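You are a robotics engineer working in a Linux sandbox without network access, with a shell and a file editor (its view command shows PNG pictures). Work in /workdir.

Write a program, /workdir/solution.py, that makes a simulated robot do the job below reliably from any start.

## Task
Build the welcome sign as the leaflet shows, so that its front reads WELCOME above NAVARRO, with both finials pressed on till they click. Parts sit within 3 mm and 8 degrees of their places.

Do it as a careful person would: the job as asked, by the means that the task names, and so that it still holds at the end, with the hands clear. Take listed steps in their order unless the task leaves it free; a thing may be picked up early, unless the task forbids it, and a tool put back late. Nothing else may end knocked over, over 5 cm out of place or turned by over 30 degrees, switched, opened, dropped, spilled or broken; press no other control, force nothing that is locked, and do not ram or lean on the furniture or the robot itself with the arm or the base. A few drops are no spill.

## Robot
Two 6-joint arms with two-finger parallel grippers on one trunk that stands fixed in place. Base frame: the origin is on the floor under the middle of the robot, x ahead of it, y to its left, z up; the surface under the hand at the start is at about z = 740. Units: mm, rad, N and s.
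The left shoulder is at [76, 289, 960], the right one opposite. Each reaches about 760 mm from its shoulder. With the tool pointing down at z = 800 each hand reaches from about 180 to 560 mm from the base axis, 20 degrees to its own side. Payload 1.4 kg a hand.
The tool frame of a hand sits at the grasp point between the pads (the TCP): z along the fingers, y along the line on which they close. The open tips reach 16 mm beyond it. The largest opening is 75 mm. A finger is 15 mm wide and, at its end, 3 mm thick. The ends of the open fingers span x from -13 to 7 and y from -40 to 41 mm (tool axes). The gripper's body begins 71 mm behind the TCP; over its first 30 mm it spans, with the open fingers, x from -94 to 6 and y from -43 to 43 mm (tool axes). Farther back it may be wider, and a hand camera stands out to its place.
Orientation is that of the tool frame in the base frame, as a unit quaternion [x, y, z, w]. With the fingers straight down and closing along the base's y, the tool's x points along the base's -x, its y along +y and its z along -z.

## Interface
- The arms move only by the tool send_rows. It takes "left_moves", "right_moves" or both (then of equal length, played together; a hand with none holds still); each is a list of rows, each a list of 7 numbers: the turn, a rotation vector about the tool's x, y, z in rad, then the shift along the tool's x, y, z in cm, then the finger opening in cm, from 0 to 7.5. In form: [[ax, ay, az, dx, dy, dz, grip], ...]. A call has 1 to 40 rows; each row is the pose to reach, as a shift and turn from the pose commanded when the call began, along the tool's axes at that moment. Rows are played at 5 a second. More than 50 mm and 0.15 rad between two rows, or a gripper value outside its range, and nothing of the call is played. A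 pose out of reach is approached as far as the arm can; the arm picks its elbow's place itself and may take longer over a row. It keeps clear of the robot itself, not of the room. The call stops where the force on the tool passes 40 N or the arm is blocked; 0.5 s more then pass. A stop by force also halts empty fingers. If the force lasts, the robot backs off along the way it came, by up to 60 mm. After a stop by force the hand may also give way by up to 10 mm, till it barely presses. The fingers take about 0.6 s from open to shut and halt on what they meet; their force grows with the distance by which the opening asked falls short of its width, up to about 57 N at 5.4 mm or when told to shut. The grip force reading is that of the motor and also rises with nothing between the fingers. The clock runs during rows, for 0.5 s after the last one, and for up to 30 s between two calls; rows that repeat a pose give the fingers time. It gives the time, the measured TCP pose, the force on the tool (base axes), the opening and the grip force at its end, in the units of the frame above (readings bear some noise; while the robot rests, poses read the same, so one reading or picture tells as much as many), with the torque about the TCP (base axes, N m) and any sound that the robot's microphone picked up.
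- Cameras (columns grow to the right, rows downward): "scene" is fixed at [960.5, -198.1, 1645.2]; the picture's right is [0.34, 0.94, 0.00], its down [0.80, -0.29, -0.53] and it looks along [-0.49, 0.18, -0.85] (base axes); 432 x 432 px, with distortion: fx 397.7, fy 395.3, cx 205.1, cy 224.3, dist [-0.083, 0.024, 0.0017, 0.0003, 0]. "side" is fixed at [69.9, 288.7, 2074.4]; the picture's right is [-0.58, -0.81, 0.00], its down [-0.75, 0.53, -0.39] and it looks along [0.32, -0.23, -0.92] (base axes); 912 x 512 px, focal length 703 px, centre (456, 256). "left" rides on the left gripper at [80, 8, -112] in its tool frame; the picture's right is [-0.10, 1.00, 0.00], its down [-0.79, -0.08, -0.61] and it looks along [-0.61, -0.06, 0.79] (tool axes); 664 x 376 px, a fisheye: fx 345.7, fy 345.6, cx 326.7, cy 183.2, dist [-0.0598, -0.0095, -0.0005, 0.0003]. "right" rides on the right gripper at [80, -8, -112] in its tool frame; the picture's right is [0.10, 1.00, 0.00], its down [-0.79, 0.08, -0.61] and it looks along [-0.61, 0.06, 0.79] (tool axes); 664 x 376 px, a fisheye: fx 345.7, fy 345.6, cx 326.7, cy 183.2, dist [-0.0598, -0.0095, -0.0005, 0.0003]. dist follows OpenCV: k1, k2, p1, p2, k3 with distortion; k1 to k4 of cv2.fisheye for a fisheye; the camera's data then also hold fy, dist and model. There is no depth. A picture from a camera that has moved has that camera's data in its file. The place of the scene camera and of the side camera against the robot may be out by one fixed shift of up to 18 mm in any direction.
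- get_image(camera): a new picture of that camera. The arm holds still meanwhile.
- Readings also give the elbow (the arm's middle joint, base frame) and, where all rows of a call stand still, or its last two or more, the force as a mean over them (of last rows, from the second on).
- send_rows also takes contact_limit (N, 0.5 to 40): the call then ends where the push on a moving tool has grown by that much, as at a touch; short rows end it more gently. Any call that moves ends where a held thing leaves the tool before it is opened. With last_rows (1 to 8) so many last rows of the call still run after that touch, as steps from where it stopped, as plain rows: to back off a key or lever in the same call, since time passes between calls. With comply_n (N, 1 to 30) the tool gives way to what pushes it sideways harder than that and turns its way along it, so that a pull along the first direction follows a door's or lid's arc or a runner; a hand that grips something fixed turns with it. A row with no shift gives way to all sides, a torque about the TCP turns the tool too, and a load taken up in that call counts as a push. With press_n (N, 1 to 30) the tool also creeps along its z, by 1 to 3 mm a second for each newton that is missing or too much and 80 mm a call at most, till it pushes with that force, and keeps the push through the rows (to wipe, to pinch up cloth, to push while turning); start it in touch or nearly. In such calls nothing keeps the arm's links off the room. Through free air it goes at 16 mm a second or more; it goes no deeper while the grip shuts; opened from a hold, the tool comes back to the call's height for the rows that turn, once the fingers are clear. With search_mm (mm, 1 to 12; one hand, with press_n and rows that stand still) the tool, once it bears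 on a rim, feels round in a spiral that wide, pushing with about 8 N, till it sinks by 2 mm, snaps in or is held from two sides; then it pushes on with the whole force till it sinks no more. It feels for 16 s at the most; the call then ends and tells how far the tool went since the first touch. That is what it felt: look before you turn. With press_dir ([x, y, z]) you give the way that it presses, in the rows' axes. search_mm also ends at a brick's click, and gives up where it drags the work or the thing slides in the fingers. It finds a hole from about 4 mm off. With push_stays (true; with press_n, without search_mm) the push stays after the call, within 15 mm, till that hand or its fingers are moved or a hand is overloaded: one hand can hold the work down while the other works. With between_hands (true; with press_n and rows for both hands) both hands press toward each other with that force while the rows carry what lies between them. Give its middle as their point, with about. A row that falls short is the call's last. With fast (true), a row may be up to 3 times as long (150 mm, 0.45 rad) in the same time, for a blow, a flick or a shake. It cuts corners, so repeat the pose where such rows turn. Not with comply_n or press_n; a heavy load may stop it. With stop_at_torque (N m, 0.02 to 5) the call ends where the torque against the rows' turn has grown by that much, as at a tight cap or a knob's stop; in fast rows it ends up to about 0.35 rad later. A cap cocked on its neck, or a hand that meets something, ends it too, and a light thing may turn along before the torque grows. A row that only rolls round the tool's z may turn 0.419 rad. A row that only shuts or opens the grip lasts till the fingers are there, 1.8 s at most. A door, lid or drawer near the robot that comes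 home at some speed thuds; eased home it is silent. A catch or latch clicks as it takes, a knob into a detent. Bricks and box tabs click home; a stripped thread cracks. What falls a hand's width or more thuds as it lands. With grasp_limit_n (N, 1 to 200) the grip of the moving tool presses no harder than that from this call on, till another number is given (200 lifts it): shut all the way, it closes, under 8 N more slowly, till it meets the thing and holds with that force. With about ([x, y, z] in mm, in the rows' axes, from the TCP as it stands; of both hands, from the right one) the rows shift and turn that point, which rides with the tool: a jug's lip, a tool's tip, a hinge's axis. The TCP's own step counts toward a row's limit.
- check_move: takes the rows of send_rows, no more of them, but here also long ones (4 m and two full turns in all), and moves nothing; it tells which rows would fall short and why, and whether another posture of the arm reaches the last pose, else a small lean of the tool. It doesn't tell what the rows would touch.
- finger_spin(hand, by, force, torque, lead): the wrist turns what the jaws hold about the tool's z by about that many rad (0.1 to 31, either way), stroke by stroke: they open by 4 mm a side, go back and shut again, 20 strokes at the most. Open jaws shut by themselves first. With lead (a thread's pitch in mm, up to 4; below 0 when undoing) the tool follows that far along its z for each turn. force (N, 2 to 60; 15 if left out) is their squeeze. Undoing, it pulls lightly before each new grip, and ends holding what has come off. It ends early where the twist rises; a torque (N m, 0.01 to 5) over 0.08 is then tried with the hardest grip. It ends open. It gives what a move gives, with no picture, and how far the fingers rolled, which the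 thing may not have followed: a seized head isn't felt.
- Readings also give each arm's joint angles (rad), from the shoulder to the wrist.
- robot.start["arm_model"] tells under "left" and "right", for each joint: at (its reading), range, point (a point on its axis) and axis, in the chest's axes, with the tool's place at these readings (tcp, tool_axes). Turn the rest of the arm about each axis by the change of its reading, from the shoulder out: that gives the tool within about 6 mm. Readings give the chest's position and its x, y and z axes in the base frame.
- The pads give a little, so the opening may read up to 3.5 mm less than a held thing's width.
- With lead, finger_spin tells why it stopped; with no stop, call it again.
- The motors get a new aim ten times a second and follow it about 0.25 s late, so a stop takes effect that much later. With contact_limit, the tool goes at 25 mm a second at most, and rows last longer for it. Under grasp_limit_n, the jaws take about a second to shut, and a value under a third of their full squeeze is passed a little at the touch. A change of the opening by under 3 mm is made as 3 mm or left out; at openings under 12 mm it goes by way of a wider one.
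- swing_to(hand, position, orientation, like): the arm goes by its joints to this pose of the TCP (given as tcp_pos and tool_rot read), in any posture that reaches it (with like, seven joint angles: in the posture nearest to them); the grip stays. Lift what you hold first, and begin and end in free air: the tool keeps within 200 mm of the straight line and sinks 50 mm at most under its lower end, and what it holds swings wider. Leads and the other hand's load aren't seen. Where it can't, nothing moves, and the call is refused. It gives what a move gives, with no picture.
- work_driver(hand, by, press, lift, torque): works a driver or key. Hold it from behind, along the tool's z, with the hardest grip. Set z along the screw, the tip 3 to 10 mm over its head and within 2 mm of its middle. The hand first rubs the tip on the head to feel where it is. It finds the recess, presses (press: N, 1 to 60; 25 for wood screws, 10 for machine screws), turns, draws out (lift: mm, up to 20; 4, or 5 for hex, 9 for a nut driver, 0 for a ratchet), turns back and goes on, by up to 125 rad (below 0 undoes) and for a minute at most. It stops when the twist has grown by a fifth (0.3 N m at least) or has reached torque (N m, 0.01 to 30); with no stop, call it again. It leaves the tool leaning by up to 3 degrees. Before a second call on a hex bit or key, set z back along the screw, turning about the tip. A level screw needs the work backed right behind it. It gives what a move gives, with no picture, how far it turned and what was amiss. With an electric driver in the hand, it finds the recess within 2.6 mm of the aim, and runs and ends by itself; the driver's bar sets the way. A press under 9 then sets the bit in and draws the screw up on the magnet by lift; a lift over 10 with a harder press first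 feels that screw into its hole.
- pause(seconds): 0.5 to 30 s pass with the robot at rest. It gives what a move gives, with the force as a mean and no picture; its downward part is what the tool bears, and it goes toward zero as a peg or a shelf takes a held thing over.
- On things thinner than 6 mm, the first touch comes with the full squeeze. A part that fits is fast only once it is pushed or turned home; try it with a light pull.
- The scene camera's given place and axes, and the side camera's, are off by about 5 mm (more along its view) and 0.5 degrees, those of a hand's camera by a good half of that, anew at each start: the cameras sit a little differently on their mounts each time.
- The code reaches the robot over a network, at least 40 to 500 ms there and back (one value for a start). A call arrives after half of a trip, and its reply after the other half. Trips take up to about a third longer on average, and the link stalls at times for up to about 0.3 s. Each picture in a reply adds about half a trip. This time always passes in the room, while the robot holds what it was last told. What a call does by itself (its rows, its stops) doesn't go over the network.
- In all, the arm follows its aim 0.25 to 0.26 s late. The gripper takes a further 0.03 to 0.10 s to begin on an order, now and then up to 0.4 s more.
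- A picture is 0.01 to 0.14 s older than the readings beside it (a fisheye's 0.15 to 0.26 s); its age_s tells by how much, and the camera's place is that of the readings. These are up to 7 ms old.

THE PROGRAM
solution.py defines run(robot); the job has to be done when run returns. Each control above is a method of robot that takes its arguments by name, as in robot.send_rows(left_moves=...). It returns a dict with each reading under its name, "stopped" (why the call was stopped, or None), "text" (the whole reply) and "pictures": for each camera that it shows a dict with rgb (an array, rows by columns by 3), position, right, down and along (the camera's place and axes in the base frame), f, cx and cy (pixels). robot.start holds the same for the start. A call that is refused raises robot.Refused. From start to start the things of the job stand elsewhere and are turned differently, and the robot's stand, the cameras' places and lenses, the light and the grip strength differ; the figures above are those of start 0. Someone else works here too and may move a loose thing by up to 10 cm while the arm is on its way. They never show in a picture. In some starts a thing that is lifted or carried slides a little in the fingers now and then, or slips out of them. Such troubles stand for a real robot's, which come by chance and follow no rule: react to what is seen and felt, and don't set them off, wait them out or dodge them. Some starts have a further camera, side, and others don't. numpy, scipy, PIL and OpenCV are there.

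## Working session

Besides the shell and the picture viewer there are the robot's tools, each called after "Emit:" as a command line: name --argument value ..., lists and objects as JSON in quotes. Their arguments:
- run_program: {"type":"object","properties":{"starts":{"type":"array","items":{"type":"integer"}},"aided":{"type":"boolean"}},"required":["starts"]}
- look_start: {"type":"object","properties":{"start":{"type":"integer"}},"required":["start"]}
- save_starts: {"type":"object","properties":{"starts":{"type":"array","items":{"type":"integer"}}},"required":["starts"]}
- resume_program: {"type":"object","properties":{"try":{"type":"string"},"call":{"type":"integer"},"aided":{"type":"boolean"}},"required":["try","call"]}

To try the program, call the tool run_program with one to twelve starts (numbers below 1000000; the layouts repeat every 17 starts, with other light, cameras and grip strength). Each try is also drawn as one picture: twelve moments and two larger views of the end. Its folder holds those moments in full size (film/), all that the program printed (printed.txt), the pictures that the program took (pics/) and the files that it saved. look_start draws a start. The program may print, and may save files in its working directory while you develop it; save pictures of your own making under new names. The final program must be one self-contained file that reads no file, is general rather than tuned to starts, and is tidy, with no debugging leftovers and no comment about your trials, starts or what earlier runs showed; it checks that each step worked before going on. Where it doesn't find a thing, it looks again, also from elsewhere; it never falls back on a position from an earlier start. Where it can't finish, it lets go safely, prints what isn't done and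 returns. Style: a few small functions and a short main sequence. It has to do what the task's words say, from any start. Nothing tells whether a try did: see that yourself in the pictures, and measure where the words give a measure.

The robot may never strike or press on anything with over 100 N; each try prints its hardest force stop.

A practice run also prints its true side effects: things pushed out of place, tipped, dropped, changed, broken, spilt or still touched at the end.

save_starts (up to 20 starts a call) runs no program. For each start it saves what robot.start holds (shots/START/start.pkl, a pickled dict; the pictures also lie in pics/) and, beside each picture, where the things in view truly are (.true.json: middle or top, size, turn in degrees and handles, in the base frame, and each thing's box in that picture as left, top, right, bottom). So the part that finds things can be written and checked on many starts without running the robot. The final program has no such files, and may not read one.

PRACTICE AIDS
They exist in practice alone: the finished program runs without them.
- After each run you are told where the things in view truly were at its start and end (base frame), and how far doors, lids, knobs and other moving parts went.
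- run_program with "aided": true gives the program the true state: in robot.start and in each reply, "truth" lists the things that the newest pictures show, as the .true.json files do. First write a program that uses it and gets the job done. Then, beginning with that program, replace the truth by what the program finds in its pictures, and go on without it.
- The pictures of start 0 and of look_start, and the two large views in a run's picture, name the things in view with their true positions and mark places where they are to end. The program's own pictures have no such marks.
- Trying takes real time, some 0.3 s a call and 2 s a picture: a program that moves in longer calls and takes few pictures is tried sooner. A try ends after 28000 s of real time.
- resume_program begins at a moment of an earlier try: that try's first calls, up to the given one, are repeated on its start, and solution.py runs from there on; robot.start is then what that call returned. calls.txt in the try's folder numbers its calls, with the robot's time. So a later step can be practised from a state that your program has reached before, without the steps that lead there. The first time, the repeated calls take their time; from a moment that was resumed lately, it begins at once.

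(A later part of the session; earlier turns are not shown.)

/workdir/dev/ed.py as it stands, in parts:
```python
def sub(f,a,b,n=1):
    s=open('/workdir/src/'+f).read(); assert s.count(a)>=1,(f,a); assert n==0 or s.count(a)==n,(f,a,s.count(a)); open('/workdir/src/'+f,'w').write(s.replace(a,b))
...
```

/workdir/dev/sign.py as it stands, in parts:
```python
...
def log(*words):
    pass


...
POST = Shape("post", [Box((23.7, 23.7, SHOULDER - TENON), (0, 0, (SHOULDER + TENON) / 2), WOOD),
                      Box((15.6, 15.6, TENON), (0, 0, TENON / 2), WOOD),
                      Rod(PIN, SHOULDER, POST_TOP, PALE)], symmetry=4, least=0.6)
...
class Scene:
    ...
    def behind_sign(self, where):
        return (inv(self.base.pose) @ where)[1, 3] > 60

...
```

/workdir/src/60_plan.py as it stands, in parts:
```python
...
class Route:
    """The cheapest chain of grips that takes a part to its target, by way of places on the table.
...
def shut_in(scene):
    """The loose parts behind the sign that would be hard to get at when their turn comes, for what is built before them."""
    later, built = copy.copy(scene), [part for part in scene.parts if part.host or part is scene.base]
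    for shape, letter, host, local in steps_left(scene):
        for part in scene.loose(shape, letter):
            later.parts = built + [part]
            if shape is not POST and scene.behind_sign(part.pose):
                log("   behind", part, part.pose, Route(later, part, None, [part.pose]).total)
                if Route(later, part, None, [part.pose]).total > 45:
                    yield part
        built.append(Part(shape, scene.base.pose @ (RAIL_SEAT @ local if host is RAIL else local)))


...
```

```bash
cd /workdir/dev; python3 - <<'E'
from ed import *
sub('60_plan.py','''            if shape is not POST and scene.behind_sign(part.pose):
                log("   behind", part, part.pose, Route(later, part, None, [part.pose]).total)
                if Route(later, part, None, [part.pose]).total > 45:
                    yield part
''','''            if shape is not POST and scene.behind_sign(part.pose) and Route(later, part, None, [part.pose]).total > 40:
                log("shut in", part, part.pose)
                yield part
''')
E
./build.sh; export OMP_NUM_THREADS=1 OPENBLAS_NUM_THREADS=1; (for s in 8 15 20 21; do python3 fuzz.py $s 1; done > ../tmp/r_a.txt 2>&1 &  for s in 44 105 113 127 142; do python3 fuzz.py $s 1; done > ../tmp/r_b.txt 2>&1; wait); cat ../tmp/r_a.txt ../tmp/r_b.txt
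```

```text
8 built takes 25 base [445. 124.] -94 26s {}
15 built takes 33 base [440.  -0.] -90 35s {}
20 built takes 28 base [475.   3.] -97 32s {}
21 built takes 28 base [440.  20.] -90 34s {}
44 built takes 30 base [455. -13.] -103 38s {}
105 built takes 32 base [440.  -0.] -90 34s {}
113 built takes 29 base [453.   4.] -78 27s {}
127 built takes 29 base [457. -22.] -75 26s {}
142 built takes 30 base [426. -65.] -89 30s {'the rail cannot be lined up with its place': 1}
```

```bash
cd /workdir/dev; python3 unused.py; cp final_solution.py ../solution.py; cp final_solution.py ../tmp/final_048.py; grep -n "log(" ../solution.py; awk 'length>125' ../solution.py | head; wc -l ../solution.py
```

```text
def run
arg edges eye
128 2093
[(35, '__init__'), (26, 'advance'), (25, 'survey'), (22, 'travel'), (22, 'take'), (22, 'calibrate_joints'), (21, 'search'), (21, 'put_down'), (21, 'find_again'), (21, '__init__')]
402:        warm, cold = np.log(red / green), np.log(blue / green)
    """How well the views bear out a guess, from 0 to 1, and their good fits that agree with the best one, which comes first."""
        best = max(best, (chart.max(), np.array([MAP_X[column], MAP_Y[row], TABLE + floor + 11])), key=lambda found: found[0])
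        return np.array([step_of(inv(base_at(x) @ inv(base) @ view.camera @ inv(arm.mount)) @ arm.corrected(view.read, error))
    """Looks closely at a place where a part may be: standing, fallen or propped up, on the table, on the sign or in its seat.
    return [Hold(shift(*[0, 0, z] - np.clip(1.6 * facing[:3, 2], -1, 1) * reach) @ facing, width, cost) for facing in facings]
    lying = [turn(x=86), turn(x=-86)] if shape is FINIAL else [FORWARD, BACKWARD] + [SIDEWAYS, inv(SIDEWAYS)] * (shape is BLOCK)
    """How far the view shows a part off its place. If it is higher than allowed, it counts as loose and Trouble is raised."""
2093 ../solution.py
```

Emit:
run_program --starts '[107,108,109,110,111,112,113,114,115]'

```text
start 107: the program ran to its end; ended at 1604 s after 565 calls; force stops 0; side effects: none; picture: runs/048_start107/film.png
truly, at the start (base frame, mm): sign base middle [559.0, 114.0, 753.0], turned -92.0 degrees; sign post middle [758.0, 407.0, 808.0], turned -61.0 degrees; sign post middle [792.0, 346.0, 808.0], turned -61.0 degrees; letter rail middle [418.0, 37.0, 751.0], turned -74.0 degrees; letter block middle [529.0, -286.0, 763.0], turned -56.0 degrees; letter block middle [611.0, 392.0, 763.0], turned -78.0 degrees; letter block middle [531.0, -341.0, 763.0], turned -105.0 degrees; letter block middle [469.0, 286.0, 763.0], turned -94.0 degrees; letter block middle [532.0, -153.0, 763.0], turned -78.0 degrees; letter block middle [663.0, 295.0, 763.0], turned -75.0 degrees; letter block middle [443.0, -182.0, 763.0], turned -103.0 degrees; letter block middle [452.0, 422.0, 763.0], turned -90.0 degrees; letter block middle [450.0, -237.0, 763.0], turned -76.0 degrees; letter block middle [480.0, 476.0, 763.0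], turned -81.0 degrees; letter block middle [444.0, 363.0, 763.0], turned -85.0 degrees; letter block middle [654.0, -155.0, 763.0], turned -126.0 degrees
truly, at the end (base frame, mm): sign base middle [453.0, 47.0, 753.0], turned -94.0 degrees; sign post middle [477.0, -106.0, 808.0], turned 176.0 degrees; sign post middle [498.0, 193.0, 808.0], turned -94.0 degrees; letter rail middle [488.0, 45.0, 843.0], turned -94.0 degrees; letter block middle [496.0, 159.0, 865.0], turned -94.0 degrees; letter block middle [493.0, 120.0, 865.0], turned -94.0 degrees; letter block middle [490.0, 83.0, 865.0], turned -94.0 degrees; letter block middle [487.0, 45.0, 865.0], turned -94.0 degrees; letter block middle [411.0, -65.0, 777.0], turned -93.0 degrees; letter block middle [482.0, -31.0, 865.0], turned -95.0 degrees; letter block middle [479.0, -69.0, 865.0], turned -94.0 degrees; letter block middle [428.0, 163.0, 777.0], turned -94.0 degrees; letter block middle [420.0, 49.0, 777.0], turned -95.0 degrees; letter block middle [423.0, 87.0, 777.0], turned -94.0 degrees; letter block middle [425.0, 125.0, 777.0], turned -95.0 degrees; letter block middle [414.0, -26.0, 777.0], turned -94.0 degrees
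The sign is built.

start 108: the program ran to its end; ended at 1327 s after 569 calls; force stops 0; side effects: none; picture: runs/048_start108/film.png
truly, at the start (base frame, mm): sign base middle [534.0, 100.0, 753.0], turned -80.0 degrees; sign post middle [706.0, 401.0, 808.0], turned -65.0 degrees; sign post middle [735.0, 338.0, 808.0], turned -65.0 degrees; letter rail middle [369.0, 12.0, 751.0], turned -95.0 degrees; letter block middle [606.0, -282.0, 763.0], turned -58.0 degrees; letter block middle [598.0, 350.0, 763.0], turned -59.0 degrees; letter block middle [476.0, -289.0, 763.0], turned -82.0 degrees; letter block middle [301.0, 385.0, 763.0], turned -101.0 degrees; letter block middle [482.0, -133.0, 763.0], turned -80.0 degrees; letter block middle [539.0, 326.0, 763.0], turned -53.0 degrees; letter block middle [565.0, -184.0, 763.0], turned -102.0 degrees; letter block middle [601.0, 458.0, 763.0], turned -124.0 degrees; letter block middle [432.0, -264.0, 763.0], turned -96.0 degrees; letter block middle [444.0, 486.0, 763.0], turned -63.0 degrees; letter block middle [510.0, 385.0, 763.0], turned -105.0 degrees; letter block middle [566.0, -116.0, 763.0], turned -120.0 degrees
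truly, at the end (base frame, mm): sign base middle [444.0, 81.0, 753.0], turned -90.0 degrees; sign post middle [478.0, 231.0, 808.0], turned -180.0 degrees; sign post middle [478.0, -69.0, 808.0], turned -180.0 degrees; letter rail middle [478.0, 82.0, 843.0], turned -90.0 degrees; letter block middle [478.0, 196.0, 865.0], turned -89.0 degrees; letter block middle [478.0, 158.0, 865.0], turned -90.0 degrees; letter block middle [478.0, 120.0, 865.0], turned -90.0 degrees; letter block middle [478.0, 82.0, 865.0], turned -90.0 degrees; letter block middle [410.0, -32.0, 777.0], turned -90.0 degrees; letter block middle [479.0, 6.0, 865.0], turned -91.0 degrees; letter block middle [478.0, -32.0, 865.0], turned -90.0 degrees; letter block middle [410.0, 195.0, 777.0], turned -91.0 degrees; letter block middle [410.0, 81.0, 777.0], turned -92.0 degrees; letter block middle [410.0, 119.0, 777.0], turned -91.0 degrees; letter block middle [410.0, 157.0, 777.0], turned -92.0 degrees; letter block middle [411.0, 6.0, 777.0], turned -90.0 degrees
The sign is built.

start 109: the program ran to its end; ended at 1211 s after 516 calls; force stops 0; side effects: none; picture: runs/048_start109/film.png
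truly, at the start (base frame, mm): sign base middle [555.0, 49.0, 753.0], turned -107.0 degrees; sign post middle [593.0, 404.0, 808.0], turned -94.0 degrees; sign post middle [589.0, 334.0, 808.0], turned -94.0 degrees; letter rail middle [382.0, 17.0, 751.0], turned -88.0 degrees; letter block middle [480.0, -305.0, 763.0], turned -60.0 degrees; letter block middle [486.0, 386.0, 763.0], turned -100.0 degrees; letter block middle [454.0, -386.0, 763.0], turned -94.0 degrees; letter block middle [381.0, 317.0, 763.0], turned -67.0 degrees; letter block middle [558.0, -180.0, 763.0], turned -92.0 degrees; letter block middle [483.0, 267.0, 763.0], turned -97.0 degrees; letter block middle [402.0, -239.0, 763.0], turned -92.0 degrees; letter block middle [482.0, 476.0, 763.0], turned -93.0 degrees; letter block middle [562.0, -304.0, 763.0], turned -76.0 degrees; letter block middle [435.0, 385.0, 763.0], turned -122.0 degrees; letter block middle [520.0, 291.0, 763.0], turned -94.0 degrees; letter block middle [468.0, -209.0, 763.0], turned -102.0 degrees
truly, at the end (base frame, mm): sign base middle [443.0, 13.0, 753.0], turned -87.0 degrees; sign post middle [470.0, 164.0, 808.0], turned -87.0 degrees; sign post middle [484.0, -135.0, 808.0], turned -177.0 degrees; letter rail middle [477.0, 15.0, 843.0], turned -87.0 degrees; letter block middle [472.0, 129.0, 865.0], turned -88.0 degrees; letter block middle [474.0, 91.0, 865.0], turned -87.0 degrees; letter block middle [475.0, 53.0, 865.0], turned -87.0 degrees; letter block middle [478.0, 15.0, 865.0], turned -87.0 degrees; letter block middle [415.0, -103.0, 777.0], turned -88.0 degrees; letter block middle [481.0, -61.0, 865.0], turned -88.0 degrees; letter block middle [483.0, -99.0, 865.0], turned -87.0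 degrees; letter block middle [404.0, 125.0, 777.0], turned -89.0 degrees; letter block middle [409.0, 11.0, 777.0], turned -88.0 degrees; letter block middle [408.0, 49.0, 777.0], turned -87.0 degrees; letter block middle [406.0, 87.0, 777.0], turned -87.0 degrees; letter block middle [413.0, -65.0, 777.0], turned -89.0 degrees
The sign is built.

start 110: the program ran to its end; ended at 1596 s after 670 calls; force stops 0; side effects: none; picture: runs/048_start110/film.png
truly, at the start (base frame, mm): sign base middle [602.0, 49.0, 753.0], turned -80.0 degrees; sign post middle [642.0, 396.0, 808.0], turned -94.0 degrees; sign post middle [638.0, 326.0, 808.0], turned -94.0 degrees; letter rail middle [446.0, 10.0, 751.0], turned -100.0 degrees; letter block middle [571.0, -325.0, 763.0], turned -126.0 degrees; letter block middle [548.0, 403.0, 763.0], turned -79.0 degrees; letter block middle [406.0, -228.0, 763.0], turned -62.0 degrees; letter block middle [489.0, 360.0, 763.0], turned -107.0 degrees; letter block middle [553.0, -198.0, 763.0], turned -122.0 degrees; letter block middle [532.0, 266.0, 763.0], turned -79.0 degrees; letter block middle [485.0, -226.0, 763.0], turned -126.0 degrees; letter block middle [438.0, 464.0, 763.0], turned -59.0 degrees; letter block middle [476.0, -301.0, 763.0], turned -78.0 degrees; letter block middle [434.0, 331.0, 763.0], turned -64.0 degrees; letter block middle [552.0, 342.0, 763.0], turned -92.0 degrees; letter block middle [615.0, -184.0, 763.0], turned -80.0 degrees
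truly, at the end (base frame, mm): sign base middle [455.0, 9.0, 753.0], turned -89.0 degrees; sign post middle [492.0, -140.0, 808.0], turned -179.0 degrees; sign post middle [485.0, 159.0, 808.0], turned -89.0 degrees; letter rail middle [488.0, 10.0, 843.0], turned -89.0 degrees; letter block middle [485.0, 124.0, 865.0], turned -88.0 degrees; letter block middle [486.0, 86.0, 865.0], turned -88.0 degrees; letter block middle [487.0, 48.0, 865.0], turned -90.0 degrees; letter block middle [489.0, 10.0, 865.0], turned -88.0 degrees; letter block middle [424.0, -106.0, 777.0], turned -89.0 degrees; letter block middle [491.0, -66.0, 865.0], turned -89.0 degrees; letter block middle [491.0, -104.0, 865.0], turned -88.0 degrees; letter block middle [418.0, 122.0, 777.0], turned -90.0 degrees; letter block middle [421.0, 8.0, 777.0], turned -90.0 degrees; letter block middle [420.0, 46.0, 777.0], turned -89.0 degrees; letter block middle [419.0, 84.0, 777.0], turned -90.0 degrees; letter block middle [423.0, -68.0, 777.0], turned -89.0 degrees
The sign is built.

start 111: the program ran to its end; ended at 1243 s after 530 calls; force stops 0; side effects: none; picture: runs/048_start111/film.png
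truly, at the start (base frame, mm): sign base middle [567.0, 38.0, 753.0], turned -74.0 degrees; sign post middle [617.0, 367.0, 808.0], turned -97.0 degrees; sign post middle [608.0, 298.0, 808.0], turned -97.0 degrees; letter rail middle [367.0, 99.0, 751.0], turned -85.0 degrees; letter block middle [499.0, -323.0, 763.0], turned -124.0 degrees; letter block middle [477.0, 429.0, 763.0], turned -103.0 degrees; letter block middle [375.0, -282.0, 763.0], turned -105.0 degrees; letter block middle [358.0, 351.0, 763.0], turned -123.0 degrees; letter block middle [482.0, -203.0, 763.0], turned -111.0 degrees; letter block middle [495.0, 253.0, 763.0], turned -100.0 degrees; letter block middle [561.0, -199.0, 763.0], turned -112.0 degrees; letter block middle [541.0, 422.0, 763.0], turned -106.0 degrees; letter block middle [436.0, -329.0, 763.0], turned -112.0 degrees; letter block middle [419.0, 444.0, 763.0], turned -105.0 degrees; letter block middle [447.0, 371.0, 763.0], turned -121.0 degrees; letter block middle [410.0, -212.0, 763.0], turned -101.0 degrees
truly, at the end (base frame, mm): sign base middle [481.0, 9.0, 753.0], turned -88.0 degrees; sign post middle [520.0, -141.0, 808.0], turned -178.0 degrees; sign post middle [510.0, 160.0, 808.0], turned -88.0 degrees; letter rail middle [515.0, 10.0, 843.0], turned -88.0 degrees; letter block middle [511.0, 124.0, 865.0], turned -88.0 degrees; letter block middle [512.0, 86.0, 865.0], turned -88.0 degrees; letter block middle [513.0, 48.0, 865.0], turned -89.0 degrees; letter block middle [515.0, 10.0, 865.0], turned -89.0 degrees; letter block middle [451.0, -106.0, 777.0], turned -89.0 degrees; letter block middle [518.0, -66.0, 865.0], turned -88.0 degrees; letter block middle [519.0, -104.0, 865.0], turned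 -89.0 degrees; letter block middle [443.0, 122.0, 777.0], turned -89.0 degrees; letter block middle [447.0, 8.0, 777.0], turned -89.0 degrees; letter block middle [446.0, 46.0, 777.0], turned -89.0 degrees; letter block middle [445.0, 84.0, 777.0], turned -88.0 degrees; letter block middle [450.0, -68.0, 777.0], turned -88.0 degrees
The sign is built.

start 112: the program ran to its end; ended at 1446 s after 576 calls; force stops 0; side effects: none; picture: runs/048_start112/film.png
truly, at the start (base frame, mm): sign base middle [525.0, 108.0, 753.0], turned -99.0 degrees; sign post middle [614.0, 427.0, 808.0], turned -97.0 degrees; sign post middle [606.0, 357.0, 808.0], turned -97.0 degrees; letter rail middle [391.0, -3.0, 751.0], turned -92.0 degrees; letter block middle [569.0, -246.0, 763.0], turned -56.0 degrees; letter block middle [473.0, 453.0, 763.0], turned -88.0 degrees; letter block middle [469.0, -316.0, 763.0], turned -118.0 degrees; letter block middle [355.0, 366.0, 763.0], turned -116.0 degrees; letter block middle [618.0, -111.0, 763.0], turned -115.0 degrees; letter block middle [404.0, 262.0, 763.0], turned -123.0 degrees; letter block middle [553.0, -146.0, 763.0], turned -68.0 degrees; letter block middle [525.0, 509.0, 763.0], turned -108.0 degrees; letter block middle [492.0, -118.0, 763.0], turned -78.0 degrees; letter block middle [324.0, 435.0, 763.0], turned -62.0 degrees; letter block middle [522.0, 325.0, 763.0], turned -77.0 degrees; letter block middle [524.0, -249.0, 763.0], turned -110.0 degrees
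truly, at the end (base frame, mm): sign base middle [447.0, 19.0, 753.0], turned -88.0 degrees; sign post middle [476.0, 169.0, 808.0], turned -88.0 degrees; sign post middle [486.0, -130.0, 808.0], turned -88.0 degrees; letter rail middle [481.0, 20.0, 843.0], turned -88.0 degrees; letter block middle [477.0, 134.0, 865.0], turned -88.0 degrees; letter block middle [478.0, 96.0, 865.0], turned -88.0 degrees; letter block middle [479.0, 58.0, 865.0], turned -89.0 degrees; letter block middle [481.0, 20.0, 865.0], turned -88.0 degrees; letter block middle [417.0, -97.0, 777.0], turned -88.0 degrees; letter block middle [484.0, -55.0, 865.0], turned -89.0 degrees; letter block middle [485.0, -94.0, 865.0], turned -89.0 degrees; letter block middle [409.0, 132.0, 777.0], turned -90.0 degrees; letter block middle [413.0, 18.0, 777.0], turned -90.0 degrees; letter block middle [412.0, 56.0, 777.0], turned -88.0 degrees; letter block middle [411.0, 94.0, 777.0], turned -90.0 degrees; letter block middle [416.0, -58.0, 777.0], turned -88.0 degrees
The sign is built.

start 113: the program ran to its end; ended at 1288 s after 540 calls; force stops 0; side effects: none; picture: runs/048_start113/film.png
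truly, at the start (base frame, mm): sign base middle [474.0, -74.0, 753.0], turned -89.0 degrees; sign post middle [690.0, 257.0, 808.0], turned -101.0 degrees; sign post middle [676.0, 188.0, 808.0], turned -101.0 degrees; letter rail middle [331.0, -89.0, 751.0], turned -100.0 degrees; letter block middle [527.0, -355.0, 763.0], turned -67.0 degrees; letter block middle [347.0, 294.0, 763.0], turned -63.0 degrees; letter block middle [389.0, -457.0, 763.0], turned -109.0 degrees; letter block middle [396.0, 262.0, 763.0], turned -113.0 degrees; letter block middle [581.0, -193.0, 763.0], turned -110.0 degrees; letter block middle [571.0, 160.0, 763.0], turned -93.0 degrees; letter block middle [294.0, -297.0, 763.0], turned -68.0 degrees; letter block middle [475.0, 355.0, 763.0], turned -79.0 degrees; letter block middle [416.0, -403.0, 763.0], turned -119.0 degrees; letter block middle [353.0, 235.0, 763.0], turned -98.0 degrees; letter block middle [396.0, 133.0, 763.0], turned -117.0 degrees; letter block middle [430.0, -337.0, 763.0], turned -56.0 degrees
truly, at the end (base frame, mm): sign base middle [470.0, -75.0, 753.0], turned -89.0 degrees; sign post middle [502.0, 75.0, 808.0], turned -89.0 degrees; sign post middle [505.0, -225.0, 808.0], turned -89.0 degrees; letter rail middle [503.0, -75.0, 843.0], turned -89.0 degrees; letter block middle [502.0, 40.0, 865.0], turned -89.0 degrees; letter block middle [502.0, 2.0, 865.0], turned -89.0 degrees; letter block middle [503.0, -37.0, 865.0], turned -89.0 degrees; letter block middle [503.0, -75.0, 865.0], turned -89.0 degrees; letter block middle [437.0, -189.0, 777.0], turned -89.0 degrees; letter block middle [505.0, -150.0, 865.0], turned -90.0 degrees; letter block middle [505.0, -189.0, 865.0], turned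 -89.0 degrees; letter block middle [434.0, 39.0, 777.0], turned -90.0 degrees; letter block middle [436.0, -75.0, 777.0], turned -91.0 degrees; letter block middle [436.0, -37.0, 777.0], turned -91.0 degrees; letter block middle [435.0, 1.0, 777.0], turned -90.0 degrees; letter block middle [437.0, -151.0, 777.0], turned -90.0 degrees
The sign is built.

start 114: the program ran to its end; ended at 1346 s after 532 calls; force stops 0; side effects: none; picture: runs/048_start114/film.png
truly, at the start (base frame, mm): sign base middle [573.0, -14.0, 753.0], turned -74.0 degrees; sign post middle [623.0, 353.0, 808.0], turned -104.0 degrees; sign post middle [606.0, 285.0, 808.0], turned -104.0 degrees; letter rail middle [378.0, -53.0, 751.0], turned -101.0 degrees; letter block middle [644.0, -240.0, 763.0], turned -82.0 degrees; letter block middle [477.0, 372.0, 763.0], turned -81.0 degrees; letter block middle [563.0, -446.0, 763.0], turned -94.0 degrees; letter block middle [578.0, 205.0, 763.0], turned -72.0 degrees; letter block middle [496.0, -230.0, 763.0], turned -91.0 degrees; letter block middle [528.0, 199.0, 763.0], turned -89.0 degrees; letter block middle [443.0, -259.0, 763.0], turned -112.0 degrees; letter block middle [429.0, 326.0, 763.0], turned -90.0 degrees; letter block middle [431.0, -381.0, 763.0], turned -55.0 degrees; letter block middle [355.0, 336.0, 763.0], turned -69.0 degrees; letter block middle [419.0, 193.0, 763.0], turned -110.0 degrees; letter block middle [393.0, -262.0, 763.0], turned -124.0 degrees
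truly, at the end (base frame, mm): sign base middle [444.0, -27.0, 753.0], turned -90.0 degrees; sign post middle [477.0, 124.0, 808.0], turned -180.0 degrees; sign post middle [479.0, -177.0, 808.0], turned -180.0 degrees; letter rail middle [478.0, -26.0, 843.0], turned -90.0 degrees; letter block middle [477.0, 87.0, 865.0], turned -90.0 degrees; letter block middle [477.0, 49.0, 865.0], turned -90.0 degrees; letter block middle [478.0, 11.0, 865.0], turned -90.0 degrees; letter block middle [478.0, -26.0, 865.0], turned -90.0 degrees; letter block middle [411.0, -140.0, 777.0], turned -90.0 degrees; letter block middle [479.0, -102.0, 865.0], turned -90.0 degrees; letter block middle [478.0, -141.0, 865.0], turned -89.0 degrees; letter block middle [410.0, 88.0, 777.0], turned -91.0 degrees; letter block middle [410.0, -26.0, 777.0], turned -91.0 degrees; letter block middle [411.0, 12.0, 777.0], turned -90.0 degrees; letter block middle [410.0, 50.0, 777.0], turned -90.0 degrees; letter block middle [411.0, -102.0, 777.0], turned -91.0 degrees
The sign is built.

start 115: the program ran to its end; ended at 1502 s after 566 calls; force stops 0; side effects: none; picture: runs/048_start115/film.png
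truly, at the start (base frame, mm): sign base middle [493.0, 96.0, 753.0], turned -90.0 degrees; sign post middle [647.0, 456.0, 808.0], turned -106.0 degrees; sign post middle [627.0, 388.0, 808.0], turned -106.0 degrees; letter rail middle [394.0, 7.0, 751.0], turned -90.0 degrees; letter block middle [620.0, -277.0, 763.0], turned -87.0 degrees; letter block middle [480.0, 340.0, 763.0], turned -95.0 degrees; letter block middle [384.0, -241.0, 763.0], turned -113.0 degrees; letter block middle [329.0, 332.0, 763.0], turned -114.0 degrees; letter block middle [542.0, -117.0, 763.0], turned -125.0 degrees; letter block middle [623.0, 262.0, 763.0], turned -71.0 degrees; letter block middle [464.0, -146.0, 763.0], turned -126.0 degrees; letter block middle [501.0, 446.0, 763.0], turned -123.0 degrees; letter block middle [435.0, -245.0, 763.0], turned -71.0 degrees; letter block middle [431.0, 414.0, 763.0], turned -60.0 degrees; letter block middle [525.0, 332.0, 763.0], turned -78.0 degrees; letter block middle [646.0, -225.0, 763.0], turned -94.0 degrees
truly, at the end (base frame, mm): sign base middle [490.0, 95.0, 753.0], turned -90.0 degrees; sign post middle [524.0, 245.0, 808.0], turned 180.0 degrees; sign post middle [523.0, -55.0, 808.0], turned 90.0 degrees; letter rail middle [524.0, 95.0, 843.0], turned -90.0 degrees; letter block middle [524.0, 210.0, 865.0], turned -90.0 degrees; letter block middle [524.0, 172.0, 865.0], turned -90.0 degrees; letter block middle [524.0, 134.0, 865.0], turned -90.0 degrees; letter block middle [524.0, 95.0, 865.0], turned -90.0 degrees; letter block middle [455.0, -19.0, 777.0], turned -90.0 degrees; letter block middle [524.0, 20.0, 865.0], turned -90.0 degrees; letter block middle [523.0, -18.0, 865.0], turned -90.0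 degrees; letter block middle [456.0, 210.0, 777.0], turned -92.0 degrees; letter block middle [456.0, 96.0, 777.0], turned -90.0 degrees; letter block middle [456.0, 134.0, 777.0], turned -91.0 degrees; letter block middle [456.0, 172.0, 777.0], turned -90.0 degrees; letter block middle [456.0, 20.0, 777.0], turned -90.0 degrees
The sign is built.
```

```bash
cd /workdir/dev; cat ends2.py; python3 ends2.py 048; export OMP_NUM_THREADS=1 OPENBLAS_NUM_THREADS=1; (nohup python3 fuzz.py 200 100 > ../tmp/fz_a.txt 2>&1 &) ; (nohup python3 fuzz.py 300 100 > ../tmp/fz_b.txt 2>&1 &)
```

```text
"last two inspection views of each start of a run, and the calls at which the arms were parked"
from harness import *
runs=sorted((d.split('/')[-1] for d in glob.glob(f'/workdir/runs/{sys.argv[1]}_start*')),key=lambda r:int(r[9:]))
ims=[]
for r in runs:
    fs=sorted(glob.glob(f'/workdir/runs/{r}/pics/*_left.png')+glob.glob(f'/workdir/runs/{r}/pics/*_right.png'),key=lambda f:int(f.split('/')[-1].split('_')[0]))
    a,b=(cv2.imread(f)[::-1,::-1,::-1] for f in fs[-2:])
    ims.append(np.ascontiguousarray(np.vstack([b[180:340,90:580],a[130:350,90:580]])))
    sw=[l.split()[0] for l in open(f'/workdir/runs/{r}/calls.txt') if 'swing_to' in l]
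    print(r,'parked at',sw[2:-2])
mont(ims,3,'/workdir/tmp/a.png',[r[4:] for r in runs])
048_start107 parked at []
048_start108 parked at []
048_start109 parked at []
048_start110 parked at ['272', '274', '388', '390', '447', '449']
048_start111 parked at ['296', '298']
048_start112 parked at []
048_start113 parked at []
048_start114 parked at []
048_start115 parked at ['362', '364']
```

View /workdir/tmp/a.png

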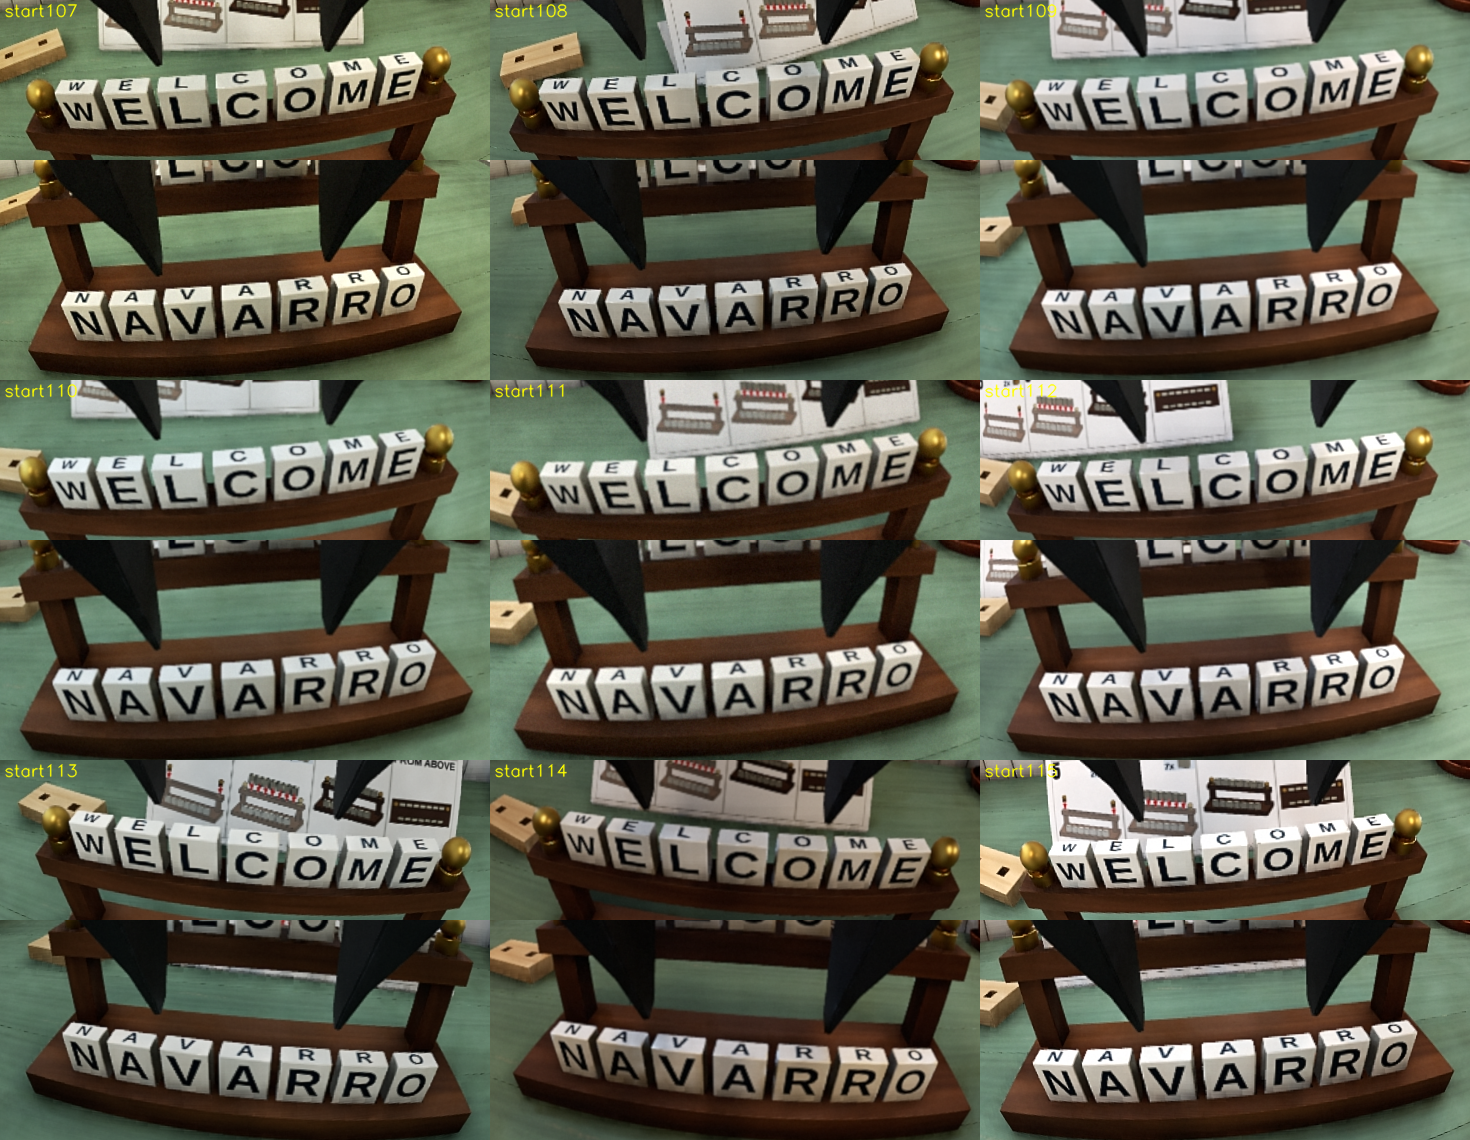

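```bash
cd /workdir/dev; cat q.py; sed -n 260,274p ../runs/048_start110/calls.txt | cut -c1-200; python3 q.py 048_start110:272:4:2 048_start110:388:4:2 048_start110:447:4:2 048_start111:296:4:2 048_start115:362:4:2
```

```text
"python3 q.py run:call[:before[:after]] ... : raw pictures around a call of a self-contained run"
import cv2,numpy as np,glob,sys,os
ims=[]
for a in sys.argv[1:]:
    run,call,*k=a.split(':'); k=[int(x) for x in k]; before,after=(k+[2,1][len(k):])
    calls=[int(l.split()[0]) for l in open(f'/workdir/runs/{run}/calls.txt') if 'get_image' in l]
    fs=sorted((f for f in glob.glob(f'/workdir/runs/{run}/pics/*.png') if not os.path.basename(f).startswith('000')),key=lambda f:int(os.path.basename(f).split('_')[0]))
    assert len(fs)==len(calls)
    i=np.searchsorted(calls,int(call))
    for c,f in list(zip(calls,fs))[i-before:i+after]:
        im=cv2.imread(f)[::-1,::-1].copy(); cv2.putText(im,f'{run[9:]}/{c}',(10,25),0,.8,(0,255,255),2); ims.append(cv2.resize(im,None,fx=.72,fy=.72,interpolation=cv2.INTER_AREA))
ims+=[ims[0]*0]*(-len(ims)%3)
cv2.imwrite('/workdir/tmp/a.png',np.vstack([np.hstack(ims[i:i+3]) for i in range(0,len(ims),3)]))
260 576.5 s get_image
261 578.3 s send_rows
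262 581.5 s send_rows
263 581.6 s get_image
264 585.3 s send_rows
265 588.3 s send_rows
266 591.5 s send_rows
267 594.3 s send_rows
268 596.2 s send_rows
269 597.9 s send_rows
270 601.0 s send_rows
271 602.0 s send_rows
272 602.9 s swing_to
273 606.2 s send_rows
274 607.1 s swing_to
```

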